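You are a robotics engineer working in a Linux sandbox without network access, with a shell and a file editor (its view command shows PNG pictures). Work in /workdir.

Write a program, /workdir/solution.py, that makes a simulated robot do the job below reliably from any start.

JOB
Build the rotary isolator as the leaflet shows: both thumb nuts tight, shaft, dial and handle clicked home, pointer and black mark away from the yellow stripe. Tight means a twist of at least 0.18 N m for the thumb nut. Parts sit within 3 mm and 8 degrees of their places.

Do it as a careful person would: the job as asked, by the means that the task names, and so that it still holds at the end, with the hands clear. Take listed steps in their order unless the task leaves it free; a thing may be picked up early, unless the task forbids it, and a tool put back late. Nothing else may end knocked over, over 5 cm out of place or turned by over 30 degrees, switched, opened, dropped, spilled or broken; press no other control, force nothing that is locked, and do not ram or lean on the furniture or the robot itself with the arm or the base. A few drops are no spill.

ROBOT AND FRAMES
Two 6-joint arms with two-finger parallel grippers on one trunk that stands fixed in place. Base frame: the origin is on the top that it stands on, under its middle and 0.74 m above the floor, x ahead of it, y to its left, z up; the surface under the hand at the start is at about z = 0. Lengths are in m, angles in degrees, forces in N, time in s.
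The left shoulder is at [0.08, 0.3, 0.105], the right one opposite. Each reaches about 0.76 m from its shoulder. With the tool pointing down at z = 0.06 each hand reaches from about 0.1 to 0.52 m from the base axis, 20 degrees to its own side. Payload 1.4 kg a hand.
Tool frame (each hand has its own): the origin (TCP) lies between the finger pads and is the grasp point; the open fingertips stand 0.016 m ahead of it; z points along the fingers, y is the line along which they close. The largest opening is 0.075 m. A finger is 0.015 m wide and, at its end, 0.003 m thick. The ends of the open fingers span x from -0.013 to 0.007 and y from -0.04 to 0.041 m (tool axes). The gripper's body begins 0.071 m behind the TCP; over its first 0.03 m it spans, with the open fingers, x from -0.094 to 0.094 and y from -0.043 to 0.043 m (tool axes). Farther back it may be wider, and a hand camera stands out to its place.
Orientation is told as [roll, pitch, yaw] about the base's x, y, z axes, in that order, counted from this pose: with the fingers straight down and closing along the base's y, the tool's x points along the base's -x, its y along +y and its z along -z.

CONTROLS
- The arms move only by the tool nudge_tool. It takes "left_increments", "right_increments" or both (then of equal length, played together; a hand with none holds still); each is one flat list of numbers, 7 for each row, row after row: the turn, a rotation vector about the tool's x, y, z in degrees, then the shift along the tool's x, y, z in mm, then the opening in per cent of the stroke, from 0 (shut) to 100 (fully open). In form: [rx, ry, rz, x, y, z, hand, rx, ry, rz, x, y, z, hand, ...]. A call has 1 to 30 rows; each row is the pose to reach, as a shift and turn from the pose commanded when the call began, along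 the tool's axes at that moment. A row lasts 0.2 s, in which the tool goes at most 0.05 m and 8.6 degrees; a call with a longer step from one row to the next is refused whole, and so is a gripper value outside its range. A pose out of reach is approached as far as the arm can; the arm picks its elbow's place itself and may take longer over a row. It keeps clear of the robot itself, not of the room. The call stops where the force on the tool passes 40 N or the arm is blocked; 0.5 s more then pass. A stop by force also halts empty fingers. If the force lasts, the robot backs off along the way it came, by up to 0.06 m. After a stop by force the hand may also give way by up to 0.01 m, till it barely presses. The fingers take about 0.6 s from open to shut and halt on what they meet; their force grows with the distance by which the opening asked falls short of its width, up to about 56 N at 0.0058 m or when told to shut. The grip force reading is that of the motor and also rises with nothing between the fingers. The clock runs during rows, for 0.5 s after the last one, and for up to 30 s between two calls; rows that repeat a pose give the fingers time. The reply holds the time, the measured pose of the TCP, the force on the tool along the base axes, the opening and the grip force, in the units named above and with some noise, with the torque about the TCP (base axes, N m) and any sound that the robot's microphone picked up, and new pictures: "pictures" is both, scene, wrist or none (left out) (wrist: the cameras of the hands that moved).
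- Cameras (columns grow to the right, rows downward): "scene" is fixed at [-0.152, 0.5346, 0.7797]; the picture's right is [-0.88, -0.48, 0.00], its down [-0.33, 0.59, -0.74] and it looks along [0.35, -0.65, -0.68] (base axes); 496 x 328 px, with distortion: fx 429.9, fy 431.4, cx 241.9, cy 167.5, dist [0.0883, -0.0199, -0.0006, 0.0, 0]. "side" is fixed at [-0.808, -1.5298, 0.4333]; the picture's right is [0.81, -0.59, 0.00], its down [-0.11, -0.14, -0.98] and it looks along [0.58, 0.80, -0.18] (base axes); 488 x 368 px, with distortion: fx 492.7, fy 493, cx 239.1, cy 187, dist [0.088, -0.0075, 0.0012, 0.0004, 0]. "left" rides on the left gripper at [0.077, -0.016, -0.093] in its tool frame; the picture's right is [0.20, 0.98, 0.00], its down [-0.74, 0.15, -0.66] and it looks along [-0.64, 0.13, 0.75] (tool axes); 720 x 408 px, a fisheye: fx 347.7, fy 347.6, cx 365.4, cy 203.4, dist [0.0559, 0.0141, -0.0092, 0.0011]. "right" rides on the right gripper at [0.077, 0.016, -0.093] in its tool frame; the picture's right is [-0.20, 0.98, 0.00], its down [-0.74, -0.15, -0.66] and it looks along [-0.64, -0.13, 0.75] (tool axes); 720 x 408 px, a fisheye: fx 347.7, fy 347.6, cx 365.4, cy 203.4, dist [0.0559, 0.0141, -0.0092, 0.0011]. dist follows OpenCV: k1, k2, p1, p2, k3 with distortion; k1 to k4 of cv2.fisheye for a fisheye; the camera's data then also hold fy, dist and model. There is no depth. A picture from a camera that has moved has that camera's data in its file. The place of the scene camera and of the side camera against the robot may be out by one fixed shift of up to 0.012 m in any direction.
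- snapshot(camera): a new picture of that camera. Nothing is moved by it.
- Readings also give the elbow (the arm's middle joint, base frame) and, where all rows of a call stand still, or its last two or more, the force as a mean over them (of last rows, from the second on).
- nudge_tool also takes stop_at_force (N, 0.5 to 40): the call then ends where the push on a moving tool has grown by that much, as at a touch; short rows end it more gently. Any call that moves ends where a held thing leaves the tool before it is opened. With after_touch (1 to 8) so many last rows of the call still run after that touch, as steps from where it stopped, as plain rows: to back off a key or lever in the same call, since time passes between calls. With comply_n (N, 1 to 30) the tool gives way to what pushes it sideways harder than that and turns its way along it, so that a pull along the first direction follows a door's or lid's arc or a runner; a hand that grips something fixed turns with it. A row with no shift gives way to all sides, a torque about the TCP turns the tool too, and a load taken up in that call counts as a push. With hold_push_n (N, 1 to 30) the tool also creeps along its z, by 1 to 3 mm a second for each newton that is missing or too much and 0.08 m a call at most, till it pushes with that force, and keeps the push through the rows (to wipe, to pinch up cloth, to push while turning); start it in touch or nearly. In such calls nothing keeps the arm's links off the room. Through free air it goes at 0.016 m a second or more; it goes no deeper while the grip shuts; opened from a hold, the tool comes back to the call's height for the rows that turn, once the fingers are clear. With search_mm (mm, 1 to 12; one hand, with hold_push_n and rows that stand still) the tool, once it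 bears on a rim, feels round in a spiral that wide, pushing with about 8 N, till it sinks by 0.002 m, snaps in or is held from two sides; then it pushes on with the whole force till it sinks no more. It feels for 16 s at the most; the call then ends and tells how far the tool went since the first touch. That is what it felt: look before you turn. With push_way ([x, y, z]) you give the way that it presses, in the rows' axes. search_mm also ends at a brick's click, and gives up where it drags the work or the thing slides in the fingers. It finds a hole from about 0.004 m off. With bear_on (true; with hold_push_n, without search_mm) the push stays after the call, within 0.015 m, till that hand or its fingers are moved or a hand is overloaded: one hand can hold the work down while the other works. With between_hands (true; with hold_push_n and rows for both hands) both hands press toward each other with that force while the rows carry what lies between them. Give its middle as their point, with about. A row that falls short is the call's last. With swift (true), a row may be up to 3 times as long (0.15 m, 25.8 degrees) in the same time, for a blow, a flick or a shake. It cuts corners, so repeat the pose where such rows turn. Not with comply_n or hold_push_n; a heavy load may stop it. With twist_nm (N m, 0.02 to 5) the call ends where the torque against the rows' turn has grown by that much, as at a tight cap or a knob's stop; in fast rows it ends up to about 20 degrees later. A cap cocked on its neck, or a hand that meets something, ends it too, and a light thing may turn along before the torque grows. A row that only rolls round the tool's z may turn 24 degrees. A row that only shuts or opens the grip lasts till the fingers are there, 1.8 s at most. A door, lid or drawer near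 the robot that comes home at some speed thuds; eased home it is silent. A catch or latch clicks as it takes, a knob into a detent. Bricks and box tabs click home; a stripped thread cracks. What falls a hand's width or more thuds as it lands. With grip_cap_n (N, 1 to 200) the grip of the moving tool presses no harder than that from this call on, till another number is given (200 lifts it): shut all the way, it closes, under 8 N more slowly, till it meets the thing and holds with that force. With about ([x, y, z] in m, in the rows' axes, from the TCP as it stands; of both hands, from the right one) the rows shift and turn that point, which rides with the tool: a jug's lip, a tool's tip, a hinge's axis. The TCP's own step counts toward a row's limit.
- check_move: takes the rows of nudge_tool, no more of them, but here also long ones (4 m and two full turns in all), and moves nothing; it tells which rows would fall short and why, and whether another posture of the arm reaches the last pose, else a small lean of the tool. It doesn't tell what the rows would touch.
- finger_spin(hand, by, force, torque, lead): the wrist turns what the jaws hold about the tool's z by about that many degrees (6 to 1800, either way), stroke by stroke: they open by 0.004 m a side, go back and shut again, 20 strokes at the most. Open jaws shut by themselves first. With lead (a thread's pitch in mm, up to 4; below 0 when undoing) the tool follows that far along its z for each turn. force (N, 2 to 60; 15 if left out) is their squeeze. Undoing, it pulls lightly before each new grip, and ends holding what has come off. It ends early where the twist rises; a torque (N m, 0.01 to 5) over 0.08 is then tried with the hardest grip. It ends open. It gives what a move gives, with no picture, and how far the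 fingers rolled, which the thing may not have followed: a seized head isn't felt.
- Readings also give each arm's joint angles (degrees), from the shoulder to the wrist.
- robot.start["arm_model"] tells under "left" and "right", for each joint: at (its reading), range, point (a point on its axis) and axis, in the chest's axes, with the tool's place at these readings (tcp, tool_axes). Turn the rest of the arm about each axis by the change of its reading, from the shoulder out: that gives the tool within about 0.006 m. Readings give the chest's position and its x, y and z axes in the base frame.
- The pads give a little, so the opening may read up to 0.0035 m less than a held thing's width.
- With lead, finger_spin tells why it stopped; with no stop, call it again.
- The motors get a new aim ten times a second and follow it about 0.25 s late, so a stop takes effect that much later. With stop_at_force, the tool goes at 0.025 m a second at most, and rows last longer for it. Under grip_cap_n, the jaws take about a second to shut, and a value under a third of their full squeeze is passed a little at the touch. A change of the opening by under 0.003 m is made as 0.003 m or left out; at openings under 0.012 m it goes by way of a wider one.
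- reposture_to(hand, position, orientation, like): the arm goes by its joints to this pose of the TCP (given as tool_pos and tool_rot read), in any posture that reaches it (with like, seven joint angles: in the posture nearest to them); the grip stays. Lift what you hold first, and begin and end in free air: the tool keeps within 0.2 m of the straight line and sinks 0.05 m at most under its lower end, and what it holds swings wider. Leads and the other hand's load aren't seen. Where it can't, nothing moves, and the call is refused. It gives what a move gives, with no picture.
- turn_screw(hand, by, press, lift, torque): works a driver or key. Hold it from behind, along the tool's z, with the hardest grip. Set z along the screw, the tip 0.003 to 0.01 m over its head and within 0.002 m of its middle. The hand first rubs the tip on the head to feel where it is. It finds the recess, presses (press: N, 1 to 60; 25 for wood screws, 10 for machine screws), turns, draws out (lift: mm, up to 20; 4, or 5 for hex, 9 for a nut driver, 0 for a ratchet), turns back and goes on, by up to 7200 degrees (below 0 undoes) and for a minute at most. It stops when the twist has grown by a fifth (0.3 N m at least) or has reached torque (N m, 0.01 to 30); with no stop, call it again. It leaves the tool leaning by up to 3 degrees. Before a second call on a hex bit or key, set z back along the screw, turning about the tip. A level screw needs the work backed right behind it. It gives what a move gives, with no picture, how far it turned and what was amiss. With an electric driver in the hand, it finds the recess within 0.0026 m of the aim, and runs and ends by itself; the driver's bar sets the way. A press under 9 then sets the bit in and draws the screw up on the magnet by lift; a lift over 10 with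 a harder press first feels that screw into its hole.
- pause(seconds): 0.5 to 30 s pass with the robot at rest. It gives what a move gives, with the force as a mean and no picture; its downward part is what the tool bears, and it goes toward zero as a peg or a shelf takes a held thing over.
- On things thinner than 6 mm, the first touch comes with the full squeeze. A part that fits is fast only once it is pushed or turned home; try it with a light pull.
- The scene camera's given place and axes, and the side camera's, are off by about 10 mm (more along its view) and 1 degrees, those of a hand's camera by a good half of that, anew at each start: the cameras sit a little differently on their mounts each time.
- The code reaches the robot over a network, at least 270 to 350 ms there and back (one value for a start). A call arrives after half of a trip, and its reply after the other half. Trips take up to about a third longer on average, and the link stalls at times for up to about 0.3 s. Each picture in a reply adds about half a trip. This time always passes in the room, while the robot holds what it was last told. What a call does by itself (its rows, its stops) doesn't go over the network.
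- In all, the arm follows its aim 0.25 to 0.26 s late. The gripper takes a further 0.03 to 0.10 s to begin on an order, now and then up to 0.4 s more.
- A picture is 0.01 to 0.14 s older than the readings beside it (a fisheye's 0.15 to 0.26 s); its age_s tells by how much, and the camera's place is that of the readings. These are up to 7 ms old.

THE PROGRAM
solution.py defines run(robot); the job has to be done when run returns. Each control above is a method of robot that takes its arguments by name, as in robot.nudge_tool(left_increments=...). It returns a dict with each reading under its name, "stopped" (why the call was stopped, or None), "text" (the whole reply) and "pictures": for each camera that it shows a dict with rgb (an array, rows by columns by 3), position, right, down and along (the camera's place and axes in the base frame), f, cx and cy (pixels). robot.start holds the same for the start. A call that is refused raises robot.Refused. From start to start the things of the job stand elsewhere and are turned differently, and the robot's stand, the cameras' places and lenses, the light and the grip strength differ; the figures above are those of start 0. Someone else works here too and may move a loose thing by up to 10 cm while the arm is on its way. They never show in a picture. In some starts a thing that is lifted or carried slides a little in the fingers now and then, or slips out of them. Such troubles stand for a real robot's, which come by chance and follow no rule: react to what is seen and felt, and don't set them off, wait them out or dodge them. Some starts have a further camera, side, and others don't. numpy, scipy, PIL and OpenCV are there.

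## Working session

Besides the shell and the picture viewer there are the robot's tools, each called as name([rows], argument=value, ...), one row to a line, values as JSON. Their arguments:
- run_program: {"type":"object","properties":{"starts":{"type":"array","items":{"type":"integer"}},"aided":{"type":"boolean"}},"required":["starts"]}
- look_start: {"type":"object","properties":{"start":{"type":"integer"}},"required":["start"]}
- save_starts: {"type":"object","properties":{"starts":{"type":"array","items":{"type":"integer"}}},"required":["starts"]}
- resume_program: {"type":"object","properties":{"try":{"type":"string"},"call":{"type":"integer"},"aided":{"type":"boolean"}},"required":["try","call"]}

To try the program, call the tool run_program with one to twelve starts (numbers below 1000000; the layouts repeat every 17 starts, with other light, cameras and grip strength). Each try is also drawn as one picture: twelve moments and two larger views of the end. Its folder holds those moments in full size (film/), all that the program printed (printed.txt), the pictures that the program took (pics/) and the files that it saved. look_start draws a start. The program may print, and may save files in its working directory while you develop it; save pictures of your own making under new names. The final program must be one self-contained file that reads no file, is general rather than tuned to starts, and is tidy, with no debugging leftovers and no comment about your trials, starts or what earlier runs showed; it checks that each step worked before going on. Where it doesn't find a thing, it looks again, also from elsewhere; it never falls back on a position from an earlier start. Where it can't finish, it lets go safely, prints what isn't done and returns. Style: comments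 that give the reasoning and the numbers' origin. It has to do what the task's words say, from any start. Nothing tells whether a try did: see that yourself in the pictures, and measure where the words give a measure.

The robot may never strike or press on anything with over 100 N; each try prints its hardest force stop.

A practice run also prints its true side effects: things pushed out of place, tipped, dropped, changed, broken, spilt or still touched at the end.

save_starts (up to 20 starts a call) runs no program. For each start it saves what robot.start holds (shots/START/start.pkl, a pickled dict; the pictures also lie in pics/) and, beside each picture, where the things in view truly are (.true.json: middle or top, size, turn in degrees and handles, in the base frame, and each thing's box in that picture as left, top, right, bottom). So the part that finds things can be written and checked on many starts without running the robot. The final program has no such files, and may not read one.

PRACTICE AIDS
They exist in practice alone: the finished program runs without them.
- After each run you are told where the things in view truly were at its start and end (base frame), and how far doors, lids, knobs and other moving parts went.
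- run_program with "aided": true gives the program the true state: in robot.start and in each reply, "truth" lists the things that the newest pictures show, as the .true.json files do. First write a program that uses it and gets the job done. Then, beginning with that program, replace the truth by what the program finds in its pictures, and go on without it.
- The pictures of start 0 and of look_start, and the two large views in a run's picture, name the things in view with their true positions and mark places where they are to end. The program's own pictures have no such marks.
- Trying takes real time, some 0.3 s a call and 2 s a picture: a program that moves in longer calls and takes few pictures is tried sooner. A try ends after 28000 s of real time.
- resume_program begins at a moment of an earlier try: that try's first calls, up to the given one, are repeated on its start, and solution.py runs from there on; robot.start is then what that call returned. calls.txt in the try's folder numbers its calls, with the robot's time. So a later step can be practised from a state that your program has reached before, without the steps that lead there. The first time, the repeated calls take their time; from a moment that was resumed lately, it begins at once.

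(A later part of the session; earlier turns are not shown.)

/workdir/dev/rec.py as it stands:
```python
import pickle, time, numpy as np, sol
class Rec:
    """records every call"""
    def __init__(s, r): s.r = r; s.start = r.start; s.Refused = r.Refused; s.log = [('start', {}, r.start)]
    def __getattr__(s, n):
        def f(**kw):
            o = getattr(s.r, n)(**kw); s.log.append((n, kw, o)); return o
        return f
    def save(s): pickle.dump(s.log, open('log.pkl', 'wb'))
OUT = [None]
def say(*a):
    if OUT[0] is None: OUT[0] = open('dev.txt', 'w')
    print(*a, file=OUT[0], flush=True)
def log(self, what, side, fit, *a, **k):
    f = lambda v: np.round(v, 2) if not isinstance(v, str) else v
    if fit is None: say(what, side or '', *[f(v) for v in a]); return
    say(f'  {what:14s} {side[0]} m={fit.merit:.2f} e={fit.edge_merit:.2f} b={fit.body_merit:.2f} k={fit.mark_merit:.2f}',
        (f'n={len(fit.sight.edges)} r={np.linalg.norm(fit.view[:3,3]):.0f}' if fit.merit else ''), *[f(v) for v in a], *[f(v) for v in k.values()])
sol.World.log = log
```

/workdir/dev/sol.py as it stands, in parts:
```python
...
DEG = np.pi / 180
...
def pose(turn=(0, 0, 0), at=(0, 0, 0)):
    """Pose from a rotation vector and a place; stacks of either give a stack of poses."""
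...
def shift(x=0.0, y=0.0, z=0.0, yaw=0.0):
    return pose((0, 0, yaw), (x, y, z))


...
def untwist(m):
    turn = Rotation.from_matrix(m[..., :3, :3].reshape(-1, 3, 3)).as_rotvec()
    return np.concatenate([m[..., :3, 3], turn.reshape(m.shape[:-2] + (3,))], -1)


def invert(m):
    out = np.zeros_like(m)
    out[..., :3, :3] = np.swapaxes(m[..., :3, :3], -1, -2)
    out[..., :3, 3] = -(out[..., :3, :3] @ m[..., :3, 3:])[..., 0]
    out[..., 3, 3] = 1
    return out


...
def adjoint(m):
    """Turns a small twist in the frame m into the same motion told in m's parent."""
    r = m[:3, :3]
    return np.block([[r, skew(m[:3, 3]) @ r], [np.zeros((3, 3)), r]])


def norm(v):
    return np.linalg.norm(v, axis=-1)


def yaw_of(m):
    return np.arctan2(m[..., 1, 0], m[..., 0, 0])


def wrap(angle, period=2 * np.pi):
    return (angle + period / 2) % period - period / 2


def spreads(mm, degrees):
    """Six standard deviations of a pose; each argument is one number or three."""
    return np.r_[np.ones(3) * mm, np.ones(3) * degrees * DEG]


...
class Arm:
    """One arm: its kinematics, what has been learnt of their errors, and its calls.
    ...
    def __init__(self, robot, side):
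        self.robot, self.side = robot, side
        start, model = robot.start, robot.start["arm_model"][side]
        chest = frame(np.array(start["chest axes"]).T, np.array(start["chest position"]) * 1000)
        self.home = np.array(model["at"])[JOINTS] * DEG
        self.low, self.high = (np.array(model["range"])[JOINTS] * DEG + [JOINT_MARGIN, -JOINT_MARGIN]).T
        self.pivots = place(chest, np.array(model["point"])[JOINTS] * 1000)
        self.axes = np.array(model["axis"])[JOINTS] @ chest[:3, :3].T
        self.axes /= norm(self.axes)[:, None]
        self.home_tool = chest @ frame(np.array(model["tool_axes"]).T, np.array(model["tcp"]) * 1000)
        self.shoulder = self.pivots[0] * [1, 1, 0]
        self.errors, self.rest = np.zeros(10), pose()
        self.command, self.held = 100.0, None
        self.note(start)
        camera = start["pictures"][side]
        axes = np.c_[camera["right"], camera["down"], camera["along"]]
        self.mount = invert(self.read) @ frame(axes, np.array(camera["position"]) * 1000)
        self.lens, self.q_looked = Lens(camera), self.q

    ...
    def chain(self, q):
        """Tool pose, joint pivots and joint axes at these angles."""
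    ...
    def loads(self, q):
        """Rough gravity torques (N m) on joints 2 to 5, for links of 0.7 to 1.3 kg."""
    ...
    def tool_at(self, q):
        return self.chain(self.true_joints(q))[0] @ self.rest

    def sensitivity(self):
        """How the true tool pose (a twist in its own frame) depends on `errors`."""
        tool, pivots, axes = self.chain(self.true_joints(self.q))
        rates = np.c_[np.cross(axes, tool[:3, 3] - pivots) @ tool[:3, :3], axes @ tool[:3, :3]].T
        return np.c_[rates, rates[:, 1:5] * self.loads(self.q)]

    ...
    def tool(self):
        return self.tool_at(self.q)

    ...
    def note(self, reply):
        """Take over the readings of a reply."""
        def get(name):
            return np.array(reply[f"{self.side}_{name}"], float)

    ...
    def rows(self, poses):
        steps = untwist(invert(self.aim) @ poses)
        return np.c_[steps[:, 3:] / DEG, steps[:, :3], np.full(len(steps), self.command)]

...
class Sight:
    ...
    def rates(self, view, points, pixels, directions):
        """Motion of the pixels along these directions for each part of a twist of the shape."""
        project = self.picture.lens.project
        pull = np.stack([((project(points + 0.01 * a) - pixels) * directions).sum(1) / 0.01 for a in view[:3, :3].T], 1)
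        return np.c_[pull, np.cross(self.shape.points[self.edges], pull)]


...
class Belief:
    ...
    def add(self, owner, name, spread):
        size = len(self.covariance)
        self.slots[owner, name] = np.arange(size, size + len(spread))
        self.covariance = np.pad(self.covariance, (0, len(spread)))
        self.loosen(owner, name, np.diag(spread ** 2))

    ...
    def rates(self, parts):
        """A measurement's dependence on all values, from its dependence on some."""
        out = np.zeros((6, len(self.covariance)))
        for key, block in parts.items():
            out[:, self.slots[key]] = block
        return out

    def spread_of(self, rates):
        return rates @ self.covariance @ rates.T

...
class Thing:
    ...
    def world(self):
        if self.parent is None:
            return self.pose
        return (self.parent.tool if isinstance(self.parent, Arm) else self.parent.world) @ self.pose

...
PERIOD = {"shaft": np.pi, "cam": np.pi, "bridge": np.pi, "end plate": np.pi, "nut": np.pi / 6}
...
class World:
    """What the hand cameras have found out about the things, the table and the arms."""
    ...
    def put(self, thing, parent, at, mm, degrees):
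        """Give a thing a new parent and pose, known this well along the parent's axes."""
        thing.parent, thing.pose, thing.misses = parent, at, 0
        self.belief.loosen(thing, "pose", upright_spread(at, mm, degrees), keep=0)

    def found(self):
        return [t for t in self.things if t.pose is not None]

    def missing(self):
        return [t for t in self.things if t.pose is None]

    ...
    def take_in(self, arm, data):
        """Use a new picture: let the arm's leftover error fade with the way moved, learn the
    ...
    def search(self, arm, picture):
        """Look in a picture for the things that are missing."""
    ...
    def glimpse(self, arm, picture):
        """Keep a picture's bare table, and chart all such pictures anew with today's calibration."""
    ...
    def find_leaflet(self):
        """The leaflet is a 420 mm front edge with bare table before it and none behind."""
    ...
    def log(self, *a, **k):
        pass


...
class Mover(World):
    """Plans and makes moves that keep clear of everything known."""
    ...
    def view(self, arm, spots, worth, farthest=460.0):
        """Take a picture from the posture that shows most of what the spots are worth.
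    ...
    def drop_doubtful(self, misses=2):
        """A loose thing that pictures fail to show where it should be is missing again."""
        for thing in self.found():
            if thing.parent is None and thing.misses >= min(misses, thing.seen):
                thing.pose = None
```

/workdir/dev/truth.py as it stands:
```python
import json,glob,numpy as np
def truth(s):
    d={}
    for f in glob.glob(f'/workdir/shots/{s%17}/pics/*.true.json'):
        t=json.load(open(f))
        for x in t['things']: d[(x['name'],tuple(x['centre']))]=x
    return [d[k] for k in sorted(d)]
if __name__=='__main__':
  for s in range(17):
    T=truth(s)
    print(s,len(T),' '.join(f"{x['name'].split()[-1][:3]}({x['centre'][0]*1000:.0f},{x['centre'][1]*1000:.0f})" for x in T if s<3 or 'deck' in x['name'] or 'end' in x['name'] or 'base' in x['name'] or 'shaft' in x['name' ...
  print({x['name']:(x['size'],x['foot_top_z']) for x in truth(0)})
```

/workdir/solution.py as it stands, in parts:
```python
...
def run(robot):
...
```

run_program(starts=[2,12,24,32])

```text
start 2: the program ran to its end; ended at 80 s after 23 calls; force stops 0; side effects: none; picture: runs/008_start2/film.png
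truly, at the start (base frame, m): contact deck middle [0.221, 0.074, 0.008], turned 133.0 degrees; contact bridge middle [0.216, -0.414, 0.005], turned 161.0 degrees; switch cam middle [0.405, -0.19, 0.006], turned -103.0 degrees; contact deck middle [0.358, -0.005, 0.008], turned -144.0 degrees; contact bridge middle [0.296, -0.477, 0.005], turned -156.0 degrees; switch cam middle [0.106, -0.2, 0.006], turned -140.0 degrees; contact deck middle [0.185, 0.213, 0.008], turned 38.0 degrees; contact bridge middle [0.253, -0.573, 0.005], turned -95.0 degrees; switch cam middle [0.145, -0.35, 0.006], turned -179.0 degrees; end plate middle [0.148, -0.105, 0.007], turned -103.0 degrees; square shaft middle [0.222, -0.043, 0.047], turned -123.0 degrees; thumb nut middle [0.164, -0.564, 0.007], turned 39.0 degrees; thumb nut middle [0.412, -0.257, 0.007], turned 59.0 degrees; dial plate middle [0.291, -0.317, 0.012], turned -157.0 degrees; switch handle middle [0.405, -0.447, 0.015], turned 124.0 degrees; isolator base middle [0.295, -0.15, 0.042], turned -90.0 degrees
truly, at the end (base frame, m): contact deck middle [0.221, 0.074, 0.008], turned 133.0 degrees; contact bridge middle [0.216, -0.414, 0.005], turned 161.0 degrees; switch cam middle [0.405, -0.19, 0.006], turned -103.0 degrees; contact deck middle [0.358, -0.005, 0.008], turned -144.0 degrees; contact bridge middle [0.296, -0.477, 0.005], turned -156.0 degrees; switch cam middle [0.106, -0.2, 0.006], turned -140.0 degrees; contact deck middle [0.185, 0.213, 0.008], turned 38.0 degrees; contact bridge middle [0.253, -0.573, 0.005], turned -95.0 degrees; switch cam middle [0.145, -0.35, 0.006], turned -179.0 degrees; end plate middle [0.148, -0.105, 0.007], turned -103.0 degrees; square shaft middle [0.222, -0.043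, 0.047], turned -123.0 degrees; thumb nut middle [0.164, -0.564, 0.007], turned 39.0 degrees; thumb nut middle [0.412, -0.257, 0.007], turned 59.0 degrees; dial plate middle [0.291, -0.317, 0.012], turned -157.0 degrees; switch handle middle [0.405, -0.447, 0.015], turned 124.0 degrees; isolator base middle [0.295, -0.15, 0.042], turned -90.0 degrees
missing [] leaflet [478. -58.]
[ 1.4 -0.2 -1.3 -2.5 -4.9  2.2]
[ 1.2 -4.7  2.9 -1.2  0.3  3.2]

start 12: the program ran to its end; ended at 35 s after 13 calls; force stops 0; side effects: is leaflet is still touched; picture: runs/008_start12/film.png
truly, at the start (base frame, m): contact deck middle [0.07, -0.095, 0.008], turned 14.0 degrees; contact bridge middle [0.197, -0.093, 0.005], turned -117.0 degrees; switch cam middle [0.295, -0.298, 0.006], turned 155.0 degrees; contact deck middle [0.138, 0.1, 0.008], turned -61.0 degrees; contact bridge middle [0.37, -0.497, 0.005], turned -109.0 degrees; switch cam middle [0.301, -0.059, 0.006], turned 126.0 degrees; contact deck middle [0.002, 0.137, 0.008], turned -129.0 degrees; contact bridge middle [0.225, -0.366, 0.005], turned -58.0 degrees; switch cam middle [0.181, -0.323, 0.006], turned 164.0 degrees; end plate middle [0.412, -0.103, 0.007], turned 125.0 degrees; square shaft middle [0.176, -0.184, 0.047], turned -24.0 degrees; thumb nut middle [0.603, -0.295, 0.007], turned -59.0 degrees; thumb nut middle [0.379, -0.325, 0.007], turned -25.0 degrees; dial plate middle [0.444, -0.243, 0.012], turned -31.0 degrees; switch handle middle [0.586, -0.434, 0.015], turned 13.0 degrees; isolator base middle [0.315, -0.18, 0.042], turned -45.0 degrees
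truly, at the end (base frame, m): contact deck middle [0.07, -0.095, 0.008], turned 14.0 degrees; contact bridge middle [0.197, -0.093, 0.005], turned -117.0 degrees; switch cam middle [0.295, -0.298, 0.006], turned 155.0 degrees; contact deck middle [0.138, 0.1, 0.008], turned -61.0 degrees; contact bridge middle [0.37, -0.497, 0.005], turned -109.0 degrees; switch cam middle [0.301, -0.059, 0.006], turned 126.0 degrees; contact deck middle [0.002, 0.137, 0.008], turned -129.0 degrees; contact bridge middle [0.225, -0.366, 0.005], turned -58.0 degrees; switch cam middle [0.181, -0.323, 0.006], turned 164.0 degrees; end plate middle [0.405, -0.114, 0.007], turned 144.0 degrees; square shaft middle [0.176, -0.184, 0.047], turned -24.0 degrees; thumb nut middle [0.603, -0.295, 0.007], turned -59.0 degrees; thumb nut middle [0.379, -0.325, 0.007], turned -25.0 degrees; dial plate middle [0.444, -0.243, 0.012], turned -31.0 degrees; switch handle middle [0.586, -0.434, 0.015], turned 13.0 degrees; leaflet middle [0.411, 0.017, 0.166], turned -26.0 degrees
Traceback (most recent call last):
  File "solution.py", line 8, in run
    w.survey(lambda: False, pictures=13)
    ~~~~~~~~^^^^^^^^^^^^^^^^^^^^^^^^^^^^
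  File "/workdir/dev/sol.py", line 1264, in survey
    result = self.view(arm, spots, worth * np.where(beyond, 0.3, 1))
  File "/workdir/dev/sol.py", line 1243, in view
    return self.follow_route(arm, corners, look=True), shown[i]
           ~~~~~~~~~~~~~~~~~^^^^^^^^^^^^^^^^^^^^^^^^^
  File "/workdir/dev/sol.py", line 1206, in follow_route
    return self.step(arm, path, look=look, **options)
           ~~~~~~~~~^^^^^^^^^^^^^^^^^^^^^^^^^^^^^^^^^
  File "/workdir/dev/sol.py", line 1211, in step
    raise Trouble(f"the {arm.side} arm was stopped: {arm.reply['stopped']}")
sol.Trouble: the left arm was stopped: stopped in row 6 (left hand): the arm was blocked (hand on something outside); the commanded pose is now the measured one

start 24: the program ran to its end; ended at 107 s after 31 calls; force stops 0; side effects: none; picture: runs/008_start24/film.png
truly, at the start (base frame, m): contact deck middle [0.527, 0.104, 0.008], turned 105.0 degrees; contact bridge middle [0.211, -0.32, 0.005], turned -127.0 degrees; switch cam middle [0.188, 0.0, 0.006], turned 91.0 degrees; contact deck middle [0.388, 0.139, 0.008], turned -75.0 degrees; contact bridge middle [0.286, -0.261, 0.005], turned 107.0 degrees; switch cam middle [0.34, -0.566, 0.006], turned -112.0 degrees; contact deck middle [0.232, 0.194, 0.008], turned -117.0 degrees; contact bridge middle [0.148, -0.492, 0.005], turned 71.0 degrees; switch cam middle [0.2, -0.178, 0.006], turned -55.0 degrees; end plate middle [0.387, 0.017, 0.007], turned -49.0 degrees; square shaft middle [0.243, -0.041, 0.047], turned -63.0 degrees; thumb nut middle [0.342, -0.494, 0.007], turned -170.0 degrees; thumb nut middle [0.357, -0.403, 0.007], turned 139.0 degrees; dial plate middle [0.165, -0.082, 0.012], turned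 -125.0 degrees; switch handle middle [0.226, -0.42, 0.015], turned -74.0 degrees; leaflet middle [0.585, -0.227, 0.133], turned -99.0 degrees
truly, at the end (base frame, m): contact deck middle [0.527, 0.104, 0.008], turned 105.0 degrees; contact bridge middle [0.211, -0.32, 0.005], turned -127.0 degrees; switch cam middle [0.188, 0.0, 0.006], turned 91.0 degrees; contact deck middle [0.388, 0.139, 0.008], turned -75.0 degrees; contact bridge middle [0.286, -0.261, 0.005], turned 107.0 degrees; switch cam middle [0.34, -0.566, 0.006], turned -112.0 degrees; contact deck middle [0.232, 0.194, 0.008], turned -117.0 degrees; contact bridge middle [0.148, -0.492, 0.005], turned 71.0 degrees; switch cam middle [0.2, -0.178, 0.006], turned -55.0 degrees; end plate middle [0.387, 0.017, 0.007], turned -49.0 degrees; square shaft middle [0.243, -0.041, 0.047], turned -63.0 degrees; thumb nut middle [0.342, -0.494, 0.007], turned -170.0 degrees; thumb nut middle [0.357, -0.403, 0.007], turned 139.0 degrees; dial plate middle [0.165, -0.082, 0.012], turned -125.0 degrees; switch handle middle [0.226, -0.42, 0.015], turned -74.0 degrees; isolator base middle [0.295, -0.15, 0.042], turned -90.0 degrees
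missing [] leaflet [ 484. -232.]
[-0.5  0.5 -0.4  2.9  3.7 -0.4]
[ 3.2  0.3 -0.7 -0.6  1.3 -0.2]

start 32: the program ran to its end; ended at 80 s after 26 calls; force stops 0; side effects: none; picture: runs/008_start32/film.png
truly, at the start (base frame, m): contact deck middle [0.46, 0.237, 0.008], turned -14.0 degrees; contact bridge middle [0.199, -0.142, 0.005], turned 37.0 degrees; switch cam middle [0.421, -0.126, 0.006], turned 31.0 degrees; contact deck middle [0.377, 0.386, 0.008], turned 159.0 degrees; contact bridge middle [0.301, -0.388, 0.005], turned 131.0 degrees; switch cam middle [0.251, 0.085, 0.006], turned 123.0 degrees; contact deck middle [0.152, -0.056, 0.008], turned -85.0 degrees; contact bridge middle [0.127, -0.358, 0.005], turned 66.0 degrees; switch cam middle [0.111, -0.175, 0.006], turned -113.0 degrees; end plate middle [0.145, 0.161, 0.007], turned 90.0 degrees; square shaft middle [0.374, -0.016, 0.047], turned -86.0 degrees; thumb nut middle [0.246, -0.228, 0.007], turned 165.0 degrees; thumb nut middle [0.265, -0.171, 0.007], turned -143.0 degrees; dial plate middle [0.358, -0.255, 0.012], turned 10.0 degrees; switch handle middle [0.211, -0.379, 0.015], turned 40.0 degrees; leaflet middle [0.562, -0.101, 0.133], turned -91.0 degrees
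truly, at the end (base frame, m): contact deck middle [0.46, 0.237, 0.008], turned -14.0 degrees; contact bridge middle [0.199, -0.142, 0.005], turned 37.0 degrees; switch cam middle [0.421, -0.126, 0.006], turned 31.0 degrees; contact deck middle [0.377, 0.386, 0.008], turned 159.0 degrees; contact bridge middle [0.301, -0.388, 0.005], turned 131.0 degrees; switch cam middle [0.251, 0.085, 0.006], turned 123.0 degrees; contact deck middle [0.152, -0.056, 0.008], turned -85.0 degrees; contact bridge middle [0.127, -0.358, 0.005], turned 66.0 degrees; switch cam middle [0.111, -0.175, 0.006], turned -113.0 degrees; end plate middle [0.145, 0.161, 0.007], turned 90.0 degrees; square shaft middle [0.374, -0.016, 0.047], turned -86.0 degrees; thumb nut middle [0.246, -0.228, 0.007], turned 165.0 degrees; thumb nut middle [0.265, -0.171, 0.007], turned -143.0 degrees; dial plate middle [0.358, -0.255, 0.012], turned 10.0 degrees; switch handle middle [0.211, -0.379, 0.015], turned 40.0 degrees; isolator base middle [0.295, -0.05, 0.042], turned -90.0 degrees
missing ['end plate'] leaflet [472. -94.]
[ 0.6  0.5 -0.4 -0.7 -0.4  1. ]
[-0.8  0.4 -0.5  0.9 -0.6  0.3]
```

```bash
cd /workdir; for r in runs/008*; do echo $r; awk '{print $4}' $r/calls.txt | sort | uniq -c | tr '\n' ' '; grep -c . $r/dev.txt; grep "^check" $r/dev.txt | grep -v "every row" | cut -c1-170 | head -3; done
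```

```text
runs/008_start12
      5 check_move       8 nudge_tool 71
runs/008_start2
      4 check_move      19 nudge_tool 162
runs/008_start24
      6 check_move      25 nudge_tool 164
runs/008_start32
      9 check_move      17 nudge_tool 153
```

View /workdir/runs/008_start12/film.png

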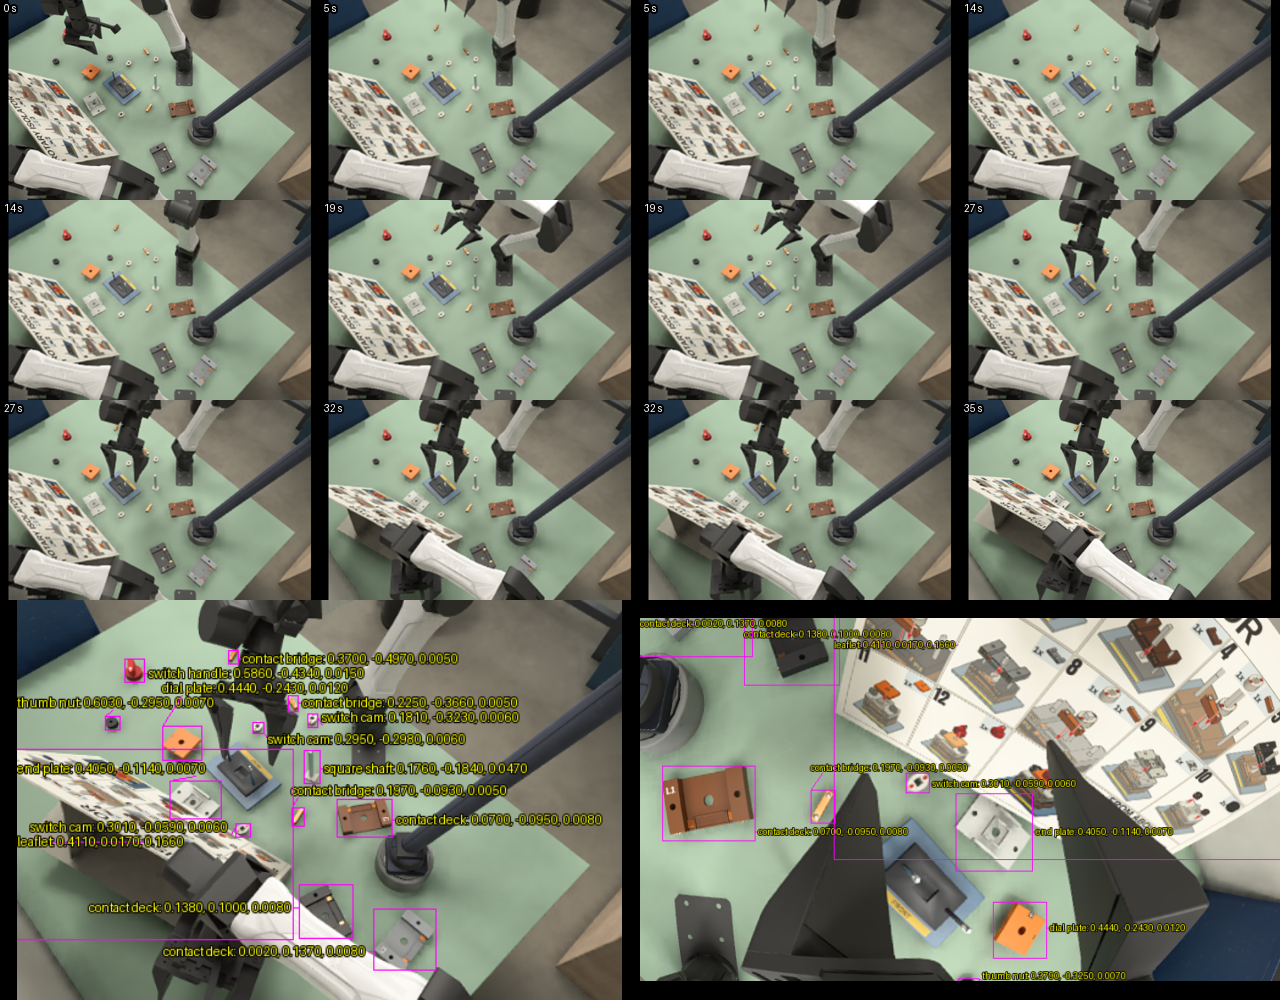

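```bash
cd /workdir; python - <<'E'
import json,glob
for s in range(17):
    d={}
    for f in glob.glob(f'shots/{s}/pics/*.true.json'):
        for x in json.load(open(f))['things']:
            if x['name']=='leaflet': d=x
    print(s,d.get('centre'),d.get('yaw'),d.get('size'), end=' | ')
E
```

```text
0 None None None | 1 None None None | 2 None None None | 3 None None None | 4 [0.578, -0.18, 0.133] -90.0 [0.42, 0.193, 0.265] | 5 None None None | 6 [0.567, -0.254, 0.133] -86.0 [0.42, 0.193, 0.265] | 7 [0.585, -0.227, 0.133] -99.0 [0.42, 0.193, 0.265] | 8 None None None | 9 None None None | 10 [0.532, -0.154, 0.133] -93.0 [0.42, 0.193, 0.265] | 11 [0.561, -0.16, 0.133] -90.0 [0.42, 0.193, 0.265] | 12 None None None | 13 None None None | 14 None None None | 15 [0.562, -0.101, 0.133] -91.0 [0.42, 0.193, 0.265] | 16 [0.58, -0.213, 0.133] -89.0 [0.42, 0.193, 0.265] | 
```

```bash
cd /workdir/dev; cat > t6.py <<'E'
# offline replay of a survey log against the truth
import rec,sys,pickle,time,io
from sol import *
from truth import truth
np.set_printoptions(linewidth=200,suppress=True,precision=1)
NAME={'isolator base':'base','square shaft':'shaft','contact deck':'deck','end plate':'end plate','dial plate':'dial','switch handle':'handle','switch cam':'cam','contact bridge':'bridge','thumb nut':'nut'}
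def compare(w,start):
    T=[t for t in truth(start) if t['name'] in NAME]; rows=[]
    for t in w.found():
        c=[x for x in T if t.kind.endswith(NAME[x['name']])]
        if not c: continue
        x=min(c,key=lambda x:norm(np.array(x['centre'][:2])*1000-t.world[:2,3]))
        rows.append((t,np.array(x['centre'][:2])*1000,x['yaw']*DEG))
    good=[r for r in rows if norm(r[0].world[:2,3]-r[1])<30]
    a=np.array([r[0].world[:2,3] for r in good]); b=np.array([r[1] for r in good])
    za,zb=(a-a.mean(0))@[1,1j],(b-b.mean(0))@[1,1j]; k=(za.conj()*zb).sum()/(abs(za)**2).sum()
    f=lambda p:((p-a.mean(0))@[1,1j])*k+b.mean(0)@[1,1j]
    print(' shift',b.mean(0)-a.mean(0),'turn %.1f scale %.3f'%(np.angle(k)/DEG,abs(k)),'missing',[t.kind for t in w.missing()])
    print('  ',' '.join('%s:%.0f/%.0f(%d)'%(t.kind[:5],abs(f(t.world[:2,3])-p@[1,1j]),wrap(yaw_of(t.world)+np.angle(k)-y,PERIOD.get(t.kind,2*np.pi))/DEG,t.seen) for t,p,y in rows))
    if w.leaflet is not None:
        m=f((w.leaflet@shift(0,96.5))[:2,3]); print('   leaflet middle %.0f %.0f yaw %.0f'%(m.real,m.imag,(yaw_of(w.leaflet)+np.angle(k))/DEG))
def replay(run,n=99):
  L=pickle.load(open(f'../runs/{run}/log.pkl','rb'))
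  class R: start=L[0][2]
  rec.OUT[0]=open(f'/tmp/{run}.txt','w')
  w=Mover(R); t0=time.time(); k=0
  for name,kw,o in L[1:]:
    if name!='nudge_tool': continue
    for a in w.arms: a.note(o)
    for c,p in (o.get('pictures') or {}).items():
        if k<n: a=w.arms[c=='left']; pic=w.take_in(a,p); w.drop_doubtful(); w.search(a,pic); w.glimpse(a,pic); k+=1; rec.say('pic',k,c)
  w.find_leaflet(); print(run,k,'pics %.0f s'%(time.time()-t0))
  compare(w,int(run.split('start')[1])); return w
if __name__=='__main__':
  for r in sys.argv[1:]: replay(r)
E
python t6.py 008_start2 008_start12 > /tmp/o1 & python t6.py 008_start24 008_start32; wait; cat /tmp/o1; grep -h leaflet /tmp/008*.txt; grep "end plate" /tmp/008_start32.txt
```

```text
008_start24 13 pics 18 s
 shift [8.8 9.9] turn 1.8 scale 0.994 missing []
   shaft:0/-0(3) brown:1/-0(2) black:0/-1(2) grey :1/-0(2) end p:0/-0(3) dial:0/-0(3) handl:1/-0(7) cam:1/-0(3) cam:0/-1(6) cam:0/-1(3) bridg:1/-0(4) bridg:0/-1(3) bridg:1/-0(3) nut:0/2(3) nut:0/3(3)
   leaflet middle 588 -229 yaw -98
008_start32 13 pics 15 s
 shift [-4.  -2.7] turn -0.6 scale 0.995 missing ['end plate']
   shaft:0/-4(5) brown:1/-0(4) black:0/0(3) grey :0/-0(4) dial:1/-89(4) handl:1/1(4) cam:0/0(4) cam:1/0(2) cam:0/-1(4) bridg:1/0(8) bridg:1/-2(2) bridg:2/-0(1) nut:0/0(5) nut:1/3(2)
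   leaflet middle 563 -100 yaw -91
008_start2 13 pics 18 s
 shift [ -7.7 -15.8] turn -2.3 scale 1.005 missing []
   base:1/-1(2) shaft:5/1(1) brown:19/-2(1) black:3/0(2) grey :9/-1(3) end p:4/-0(2) dial:1/0(4) handl:3/-0(3) cam:2/-0(5) cam:4/0(5) cam:2/0(3) bridg:1/1(5) bridg:2/1(5) bridg:1/-0(5) nut:2/1(4) nut:2/-1(5)
   leaflet middle 575 -75 yaw -86
008_start12 5 pics 9 s
 shift [ -5.6 -13.3] turn -2.3 scale 1.005 missing []
   base:0/0(3) shaft:2/3(1) brown:2/-0(2) black:3/0(2) grey :7/-3(1) end p:1/0(3) dial:1/-0(3) handl:2/-2(1) cam:1/-1(2) cam:2/0(3) cam:1/1(2) bridg:4/0(2) bridg:2/0(2) bridg:1/-1(2) nut:0/-9(1) nut:1/-3(1)
   leaflet middle 508 15 yaw -46
leaflet  [  1.6 436.  -34.   -0.8]
leaflet  [  1.8 478.  -58.   -1.5]
leaflet  [   1.9  484.  -232.    -1.8]
leaflet  [  1.9 472.  -94.   -1.6]
  new end plate  r m=0.60 e=0.33 b=0.87 k=0.87 n=421 r=443 [505.  92.   0.]
  new end plate  r m=0.54 e=0.22 b=0.86 k=0.86 n=438 r=571 [ -59. -469.    0.]
  new end plate  r m=0.43 e=0.37 b=0.49 k=0.49 n=242 r=421 [  76. -373.    0.]
  new end plate  r m=0.54 e=0.26 b=0.82 k=0.82 n=301 r=456 [ -65. -394.    0.]
  new end plate  r m=0.43 e=0.23 b=0.63 k=0.63 n=454 r=474 [ 100. -604.    0.]
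  new end plate  r m=0.46 e=0.34 b=0.59 k=0.59 n=412 r=415 [ 487. -289.    0.]
  new end plate  r m=0.61 e=0.37 b=0.85 k=0.85 n=453 r=537 [493.  98.   0.]
  new end plate  r m=0.51 e=0.58 b=0.44 k=0.44 n=293 r=473 [ 265. -598.    0.]
  new end plate  r m=0.89 e=0.86 b=0.93 k=0.93 n=455 r=417 [148. 161.   0.]
  end plate      l m=0.36 e=0.35 b=0.36 k=0.36 n=341 r=342 1.4 0.79
  new end plate  l m=0.57 e=0.25 b=0.88 k=0.88 n=454 r=433 [514.  74.   0.]
  new end plate  l m=0.53 e=0.19 b=0.88 k=0.88 n=432 r=478 [604.  89.   0.]
  new end plate  l m=0.57 e=0.24 b=0.89 k=0.89 n=453 r=479 [493. -64.   0.]
  new end plate  l m=0.36 e=0.26 b=0.45 k=0.45 n=328 r=348 [154. 191.   0.]
  new end plate  l m=0.55 e=0.17 b=0.93 k=0.93 n=414 r=605 [790. 275.   0.]
  new end plate  l m=0.55 e=0.20 b=0.90 k=0.90 n=384 r=555 [616.  92.   0.]
  new end plate  l m=0.60 e=0.28 b=0.93 k=0.93 n=408 r=626 [754. 365.   0.]
  new end plate  l m=0.62 e=0.30 b=0.93 k=0.93 n=304 r=488 [-74. 221.   0.]
  new end plate  l m=0.56 e=0.14 b=0.98 k=0.98 n=452 r=423 [517. 548.   0.]
  new end plate  l m=0.39 e=0.11 b=0.67 k=0.67 n=259 r=433 [ 19. 251.   0.]
  new end plate  l m=0.42 e=0.37 b=0.46 k=0.46 n=218 r=359 [ 37. 365.   0.]
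  new end plate  l m=0.60 e=0.30 b=0.89 k=0.89 n=427 r=450 [490.   5.   0.]
  new end plate  l m=0.39 e=0.16 b=0.61 k=0.61 n=219 r=412 [ 64. 368.   0.]
  new end plate  l m=0.49 e=0.38 b=0.60 k=0.60 n=408 r=562 [ 487. -190.    0.]
  new end plate  l m=0.41 e=0.15 b=0.67 k=0.67 n=446 r=432 [-11. 329.   0.]
  new end plate  l m=0.27 e=0.15 b=0.40 k=0.40 n=323 r=362 [ 58. 263.   0.]
  new end plate  r m=0.61 e=0.29 b=0.92 k=0.92 n=402 r=612 [ 799. -445.    0.]
  new end plate  r m=0.43 e=0.15 b=0.70 k=0.70 n=455 r=410 [  97. -601.    0.]
  new end plate  r m=0.26 e=0.25 b=0.27 k=0.27 n=448 r=406 [  70. -349.    0.]
  new end plate  r m=0.49 e=0.14 b=0.85 k=0.85 n=293 r=579 [-113. -679.    0.]
  new end plate  r m=0.41 e=0.12 b=0.71 k=0.71 n=418 r=503 [ -53. -592.    0.]
  new end plate  r m=0.53 e=0.26 b=0.81 k=0.81 n=296 r=503 [ 262. -433.    0.]
  new end plate  r m=0.76 e=0.66 b=0.86 k=0.86 n=295 r=664 [478.  38.   0.]
  end plate      l m=0.20 e=0.23 b=0.17 k=0.17 n=332 r=508 3.59 0.72
  new end plate  l m=0.55 e=0.16 b=0.95 k=0.95 n=387 r=452 [529. 557.   0.]
  new end plate  l m=0.60 e=0.27 b=0.93 k=0.93 n=411 r=617 [769. 353.   0.]
  new end plate  l m=0.40 e=0.25 b=0.55 k=0.55 n=455 r=378 [ 67. 242.   0.]
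  new end plate  l m=0.41 e=0.12 b=0.69 k=0.69 n=207 r=455 [ 31. 155.   0.]
  new end plate  l m=0.83 e=0.84 b=0.81 k=0.81 n=234 r=386 [133. 182.   0.]
```

```bash
cd /workdir/dev; grep -v "new.*e=0.[0-5]" /tmp/008_start2.txt | awk '/^pic 5/{p=1} p' | cut -c1-100 | head -70
```

```text
pic 5 right
  fingers        l m=0.83 e=0.72 b=0.93 k=0.93 n=216 r=110
  new grey deck  l m=0.81 e=0.86 b=0.75 k=0.77 n=421 r=345 [175. 221.   0.]
pic 6 left
  brown deck     l m=0.46 e=0.36 b=0.52 k=0.60 n=346 r=306 15.47 0.9
  grey deck      l m=0.76 e=0.74 b=0.79 k=0.78 n=410 r=277 4.57 0.84
  cam            l m=0.63 e=0.83 b=0.50 k=0.33 n=152 r=489 13.92 1.0
  new base       l m=0.55 e=0.60 b=0.80 k=0.05 n=84 r=437 [ 334. -121.    0.]
pic 7 left
pic 8 left
  grey deck      l m=0.82 e=0.82 b=0.82 k=0.85 n=449 r=289 4.61 1.0
  shaft          l m=0.35 e=0.32 b=0.38 k=0.38 n=225 r=292 31.9 1.0
  cam            l m=0.67 e=0.80 b=0.58 k=0.48 n=150 r=409 23.21 1.0
  cam            l m=0.62 e=0.78 b=0.50 k=0.40 n=152 r=422 35.34 1.0
  new base       l m=0.83 e=0.79 b=0.83 k=0.90 n=301 r=365 [ 307. -100.    0.]
  new shaft      l m=0.82 e=0.76 b=0.88 k=0.88 n=224 r=296 [226. -25.   0.]
  new brown deck l m=0.77 e=0.85 b=0.81 k=0.50 n=480 r=261 [214.  98.   0.]
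pic 9 left
  brown deck     l m=0.61 e=0.40 b=0.85 k=0.78 n=475 r=300 20.9 1.0
  black deck     l m=0.74 e=0.70 b=0.81 k=0.74 n=446 r=386 50.91 1.0
  new brown deck l m=0.89 e=0.83 b=0.92 k=0.98 n=420 r=307 [217.  65.   0.]
pic 10 left
  dial           r m=0.70 e=0.68 b=0.67 k=0.76 n=160 r=326 3.08 0.72
  bridge         r m=0.80 e=0.66 b=0.93 k=0.94 n=141 r=286 3.38 0.95
  bridge         r m=0.69 e=0.77 b=0.38 k=0.96 n=146 r=300 3.21 1.0
  bridge         r m=0.80 e=0.68 b=0.90 k=0.95 n=146 r=291 7.56 1.0
  nut            r m=0.72 e=0.92 b=0.52 k=0.52 n=117 r=310 6.13 1.0
pic 11 right
  base           r m=0.71 e=0.66 b=0.73 k=0.80 n=197 r=334 16.52 0.69
  dial           r m=0.81 e=0.80 b=0.78 k=0.87 n=176 r=328 21.45 0.83
  handle         r m=0.80 e=0.80 b=0.84 k=0.71 n=242 r=382 17.92 1.0
  bridge         r m=0.85 e=0.85 b=0.76 k=0.98 n=146 r=393 4.22 1.0
  bridge         r m=0.87 e=0.90 b=0.79 k=0.93 n=146 r=461 1.28 1.0
  bridge         r m=0.74 e=0.75 b=0.57 k=0.97 n=146 r=377 3.64 1.0
  nut            r m=0.87 e=0.86 b=0.88 k=0.88 n=122 r=330 4.85 1.0
  nut            r m=0.74 e=0.91 b=0.56 k=0.56 n=122 r=479 5.1 1.0
pic 12 right
  bridge         r m=0.89 e=0.86 b=0.86 k=0.99 n=146 r=323 2.27 1.0
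  bridge         r m=0.92 e=0.87 b=0.95 k=0.99 n=132 r=296 2.93 1.0
  bridge         r m=0.88 e=0.87 b=0.83 k=0.97 n=81 r=325 4.06 0.61
  nut            r m=0.89 e=0.91 b=0.87 k=0.87 n=76 r=282 0.55 1.0
  cam            r m=0.70 e=0.81 b=0.73 k=0.37 n=111 r=468 2.14 0.72
pic 13 right
leaflet  [  1.8 478.  -58.   -1.5]
```

```bash
cat > /workdir/solution.py <<'E'
import sys, time, traceback; sys.path.insert(0, '/workdir/dev')
import rec
from sol import *
def run(robot):
    R = rec.Rec(robot)
    try:
        w = Mover(R); arm = w.arms[0]
        rng = np.random.default_rng(1)
        spots = np.array([[x, y, 0.] for x in (130, 220, 310, 400) for y in (-560, -480, -400, -320, -240, -160, -80)])
        arm.postures = arm.postures[norm(arm.tool_at(arm.postures)[:, :2, 3] - w.arms[1].tool[:2, 3]) > 250]
        for i in range(40):
            worth = np.exp(-0.5 * (norm(spots - [rng.uniform(200, 330), rng.uniform(-450, -150), 0]) / 120) ** 2)
            keep = arm.postures; arm.postures = keep[rng.random(len(keep)) < 0.06]
            r = w.view(arm, spots, worth, 380); arm.postures = keep
            if r and i < 8: w.drop_doubtful(); w.search(arm, r[0]); w.glimpse(arm, r[0])
        print((arm.errors[:6]/DEG).round(1))
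    except Exception: traceback.print_exc()
    R.save()
E
```

```text
(no output)
```

run_program(starts=[2])

```text
start 2: the program ran to its end; ended at 217 s after 100 calls; force stops 0; side effects: none; picture: runs/009_start2/film.png
truly, at the start (base frame, m): contact deck middle [0.221, 0.074, 0.008], turned 133.0 degrees; contact bridge middle [0.216, -0.414, 0.005], turned 161.0 degrees; switch cam middle [0.405, -0.19, 0.006], turned -103.0 degrees; contact deck middle [0.358, -0.005, 0.008], turned -144.0 degrees; contact bridge middle [0.296, -0.477, 0.005], turned -156.0 degrees; switch cam middle [0.106, -0.2, 0.006], turned -140.0 degrees; contact deck middle [0.185, 0.213, 0.008], turned 38.0 degrees; contact bridge middle [0.253, -0.573, 0.005], turned -95.0 degrees; switch cam middle [0.145, -0.35, 0.006], turned -179.0 degrees; end plate middle [0.148, -0.105, 0.007], turned -103.0 degrees; square shaft middle [0.222, -0.043, 0.047], turned -123.0 degrees; thumb nut middle [0.164, -0.564, 0.007], turned 39.0 degrees; thumb nut middle [0.412, -0.257, 0.007], turned 59.0 degrees; dial plate middle [0.291, -0.317, 0.012], turned -157.0 degrees; switch handle middle [0.405, -0.447, 0.015], turned 124.0 degrees; isolator base middle [0.295, -0.15, 0.042], turned -90.0 degrees
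truly, at the end (base frame, m): contact deck middle [0.221, 0.074, 0.008], turned 133.0 degrees; contact bridge middle [0.216, -0.414, 0.005], turned 161.0 degrees; switch cam middle [0.405, -0.19, 0.006], turned -103.0 degrees; contact deck middle [0.358, -0.005, 0.008], turned -144.0 degrees; contact bridge middle [0.296, -0.477, 0.005], turned -156.0 degrees; switch cam middle [0.106, -0.2, 0.006], turned -140.0 degrees; contact deck middle [0.185, 0.213, 0.008], turned 38.0 degrees; contact bridge middle [0.253, -0.573, 0.005], turned -95.0 degrees; switch cam middle [0.145, -0.35, 0.006], turned -179.0 degrees; end plate middle [0.148, -0.105, 0.007], turned -103.0 degrees; square shaft middle [0.222, -0.043, 0.047], turned -123.0 degrees; thumb nut middle [0.164, -0.564, 0.007], turned 39.0 degrees; thumb nut middle [0.412, -0.257, 0.007], turned 59.0 degrees; dial plate middle [0.291, -0.317, 0.012], turned -157.0 degrees; switch handle middle [0.405, -0.447, 0.015], turned 124.0 degrees; isolator base middle [0.295, -0.15, 0.042], turned -90.0 degrees
[-1.7 -1.1 -0.6 -2.5 -4.8  1.9]
```

```bash
cd /workdir/dev; cat > t7.py <<'E'
# free camera pose per picture against the true places -> data for the error model
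import rec,sys,pickle,time
from sol import *
from truth import truth
from t6 import NAME
np.set_printoptions(linewidth=200,suppress=True,precision=2)
def load_truth(w,run):
    import re
    T=truth(int(run.split('start')[1])); used=set()
    order=DECKS[int(run.split('start')[1])%17]
    for t in w.things:
        c=[i for i,x in enumerate(T) if x['name'] in NAME and t.kind.endswith(NAME[x['name']]) and i not in used]
        if 'deck' in t.kind: c=[i for i in c if abs(T[i]['centre'][0]*1000-order[t.kind])<1.5]
        if not c: continue
        x=T[c[0]]; used.add(c[0])
        w.put(t,None,shift(x['centre'][0]*1000,x['centre'][1]*1000,0,x['yaw']*DEG),(.35,.35,.15),(.1,.1,.4)); t.seen=9
DECKS={2:{'brown deck':221,'black deck':358,'grey deck':185},7:{'brown deck':527,'black deck':388,'grey deck':232},15:{'brown deck':460,'black deck':377,'grey deck':152}}
def main(run):
  L=pickle.load(open(f'../runs/{run}/log.pkl','rb'))
  class R: start=L[0][2]
  rec.OUT[0]=open(f'/tmp/{run}.txt','w')
  World.REST=(5,1.2)
  w=Mover(R); load_truth(w,run); out=[]
  for name,kw,o in L[1:]:
    if name!='nudge_tool': continue
    prev=[a.q for a in w.arms]
    for a in w.arms: a.note(o)
    for c,p in (o.get('pictures') or {}).items():
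        a=w.arms[c=='left']; a.q_looked=a.q+9
        pic=w.take_in(a,p); 
        r=w.belief.rates({(a,'rest'):np.eye(6),(a,'errors'):a.sensitivity(),(a,'mount'):adjoint(a.mount)})
        S=w.belief.spread_of(r); rec.say('pic',len(out),c)
        out.append(dict(side=c,q=a.q,prev=prev[c=='left'],cam=a.tool@a.mount,mount=a.mount,S=S,n=len(w.fits)))
        print(len(w.fits),end=' ')
  pickle.dump((R.start['arm_model'],out,[a.mount for a in w.arms]),open(f'/tmp/{run}.pkl','wb'))
  print([(t.kind,t.seen-9) for t in w.found()])
if __name__=='__main__':
  for r in sys.argv[1:]: main(r)
E
python t7.py 009_start2 > /tmp/o1 & python t7.py 008_start2 008_start24 008_start32; wait; cat /tmp/o1
cat > t8.py <<'E'
import sys,pickle
from sol import *
from scipy.optimize import least_squares
np.set_printoptions(linewidth=200,suppress=True,precision=2)
run,side=sys.argv[1:3]
L=pickle.load(open(f'../runs/{run}/log.pkl','rb'))
class R: start=L[0][2]
_,D,M=pickle.load(open(f'/tmp/{run}.pkl','rb')); a=Arm(R,side); mount=M[side=='left']
D=[d for d in D if d['side']==side and d['n']>=2]
q=np.array([d['q'] for d in D]); cam=np.array([d['cam'] for d in D]); dirn=np.sign(q-np.array([d['prev'] for d in D]))
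W=np.array([np.linalg.cholesky(np.linalg.inv(d['S']+np.diag(spreads(.3,.08)**2))).T for d in D]); print(len(D),np.median([np.sqrt(np.diag(d['S'])) for d in D],axis=0)*np.r_[1,1,1,57,57,57])
ld=a.loads(q); print('loads',ld.min(0),ld.max(0))
blocks=dict(off=(6,3*DEG),sag=(4,.012),mt=(3,2.),mr=(3,.5*DEG),gain=(6,.03),back=(6,1*DEG),play=(4,1*DEG),bt=(3,5.),br=(2,1*DEG),sin=(12,1*DEG))
def fit(use):
    idx={};n=0
    for u in use: idx[u]=slice(n,n+blocks[u][0]); n+=blocks[u][0]
    def P(x,u): return x[idx[u]]*blocks[u][1] if u in use else np.zeros(blocks[u][0])
    def res(x):
        t=q+P(x,'off')+P(x,'gain')*(q-a.home)+P(x,'back')*dirn+P(x,'sin')[:6]*np.sin(q)+P(x,'sin')[6:]*np.cos(q); t[:,1:5]+=P(x,'sag')*ld+P(x,'play')*np.tanh(ld/0.05)
        B=pose(at=a.shoulder)@pose(np.r_[P(x,'br'),0],P(x,'bt'))@pose(at=-a.shoulder)
        T=B@a.chain(t)[0]@pose(P(x,'mr'),P(x,'mt'))
        return untwist(invert(T)@cam@invert(mount))
    s=least_squares(lambda x:np.r_[(W@res(x)[...,None]).ravel(),x],np.zeros(n),loss='soft_l1')
    r=res(s.x); print(use,'cost %.0f'%s.cost,'rms',np.sqrt((r**2).mean(0))*np.r_[1,1,1,57,57,57]); print('    ',{u:(P(s.x,u)/(1 if u in('mt','bt','gain') else DEG)).round(2).tolist() for u in use}); return r
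b=['off','sag','mt','mr']
fit(b)
for u in ('gain','back','play','sin'): fit(b+[u])
fit(b+['bt','br']); fit(b+['gain','back','play','bt','br'])
E
python t8.py 009_start2 right
```

```text
11 8 6 3 8 1 4 0 7 3 5 8 5 [('base', 6), ('shaft', 3), ('brown deck', 4), ('black deck', 4), ('grey deck', 4), ('end plate', 3), ('dial', 4), ('handle', 3), ('cam', 5), ('cam', 3), ('cam', 5), ('bridge', 5), ('bridge', 5), ('bridge', 5), ('nut', 6), ('nut', 4)]
7 7 6 6 1 1 4 4 1 4 6 5 1 [('shaft', 3), ('brown deck', 2), ('black deck', 3), ('grey deck', 3), ('end plate', 3), ('dial', 3), ('handle', 6), ('cam', 3), ('cam', 6), ('cam', 3), ('bridge', 3), ('bridge', 4), ('bridge', 4), ('nut', 3), ('nut', 4)]
11 6 8 2 4 2 0 6 1 4 7 2 2 [('shaft', 5), ('brown deck', 3), ('black deck', 3), ('grey deck', 3), ('end plate', 1), ('dial', 4), ('handle', 4), ('cam', 2), ('cam', 4), ('cam', 4), ('bridge', 2), ('bridge', 3), ('bridge', 8), ('nut', 4), ('nut', 5)]
8 7 8 5 10 6 7 8 8 11 11 9 6 6 7 10 7 9 7 7 7 11 8 8 7 9 9 9 9 6 7 6 9 11 9 5 7 8 5 8 [('base', 34), ('shaft', 15), ('brown deck', 2), ('black deck', 8), ('grey deck', 0), ('end plate', 24), ('dial', 31), ('handle', 21), ('cam', 31), ('cam', 23), ('cam', 24), ('bridge', 28), ('bridge', 14), ('bridge', 21), ('nut', 13), ('nut', 26)]
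40 [0.39 0.35 0.32 0.09 0.1  0.06]
loads [-0.59  4.41 -0.3  -0.56] [4.87 5.93 1.21 0.61]
['off', 'sag', 'mt', 'mr'] cost 973 rms [4.6  3.91 2.2  0.53 0.65 0.39]
     {'off': [-2.63, -2.14, 5.42, -5.36, -4.7, 0.86], 'sag': [0.33, -0.3, 0.5, -1.3], 'mt': [2.16, 2.35, -16.79], 'mr': [-0.03, -0.46, -0.05]}
['off', 'sag', 'mt', 'mr', 'gain'] cost 878 rms [3.35 3.63 2.09 0.47 0.77 0.37]
     {'off': [-2.18, -7.27, 8.21, -5.49, -4.54, 1.08], 'sag': [0.84, -0.58, 0.12, 0.13], 'mt': [2.83, 4.1, -17.25], 'mr': [-0.05, -0.27, -0.06], 'gain': [0.01, -0.07, -0.02, -0.02, 0.02, -0.0]}
['off', 'sag', 'mt', 'mr', 'back'] cost 948 rms [4.4  3.72 2.16 0.53 0.66 0.38]
     {'off': [-2.6, -2.08, 5.86, -5.49, -4.65, 0.88], 'sag': [0.28, -0.34, 0.33, -1.15], 'mt': [3.03, 2.74, -17.68], 'mr': [-0.1, -0.34, -0.05], 'back': [0.15, 0.04, -0.01, -0.11, -0.11, -0.06]}
['off', 'sag', 'mt', 'mr', 'play'] cost 956 rms [4.52 3.9  2.23 0.53 0.64 0.43]
     {'off': [-2.56, -2.26, 4.79, -5.59, -4.66, 0.94], 'sag': [0.25, -0.19, -0.16, -1.18], 'mt': [2.66, 2.56, -17.48], 'mr': [-0.01, -0.53, -0.05], 'play': [0.28, 0.29, 0.39, -0.14]}
['off', 'sag', 'mt', 'mr', 'sin'] cost 864 rms [3.25 3.49 1.99 0.47 0.82 0.4 ]
     {'off': [-2.83, -3.31, 8.31, -7.67, -4.56, 1.07], 'sag': [0.69, -0.49, -0.04, -0.02], 'mt': [2.73, 3.8, -17.45], 'mr': [-0.08, -0.4, -0.06], 'sin': [0.73, -2.71, -0.73, 1.94, 0.05, -0.07, 0.75, -1.14, 1.52, 2.22, -1.26, -0.2]}
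['off', 'sag', 'mt', 'mr', 'bt', 'br'] cost 289 rms [0.97 0.8  0.73 0.27 0.21 0.33]
     {'off': [-1.64, -0.17, 1.07, -4.46, -5.24, 2.06], 'sag': [0.21, 0.16, 0.7, 0.95], 'mt': [1.33, 1.02, -1.25], 'mr': [-0.12, -0.24, 0.0], 'bt': [-8.02, -8.13, 4.42], 'br': [-0.85, -1.53]}
['off', 'sag', 'mt', 'mr', 'gain', 'back', 'play', 'bt', 'br'] cost 184 rms [0.61 0.56 0.41 0.19 0.18 0.26]
     {'off': [-1.45, 1.33, 0.36, -3.69, -5.01, 2.0], 'sag': [-0.08, 0.17, -0.05, 0.33], 'mt': [0.19, 0.74, -0.41], 'mr': [-0.2, -0.37, 0.01], 'gain': [0.01, 0.02, -0.0, -0.02, -0.01, -0.0], 'back': [-0.06, -0.02, -0.03, -0.05, -0.08, -0.16], 'play': [0.27, 0.04, 0.31, -0.31], 'bt': [-7.18, -7.9, 2.28], 'br': [-0.82, -1.64]}
```

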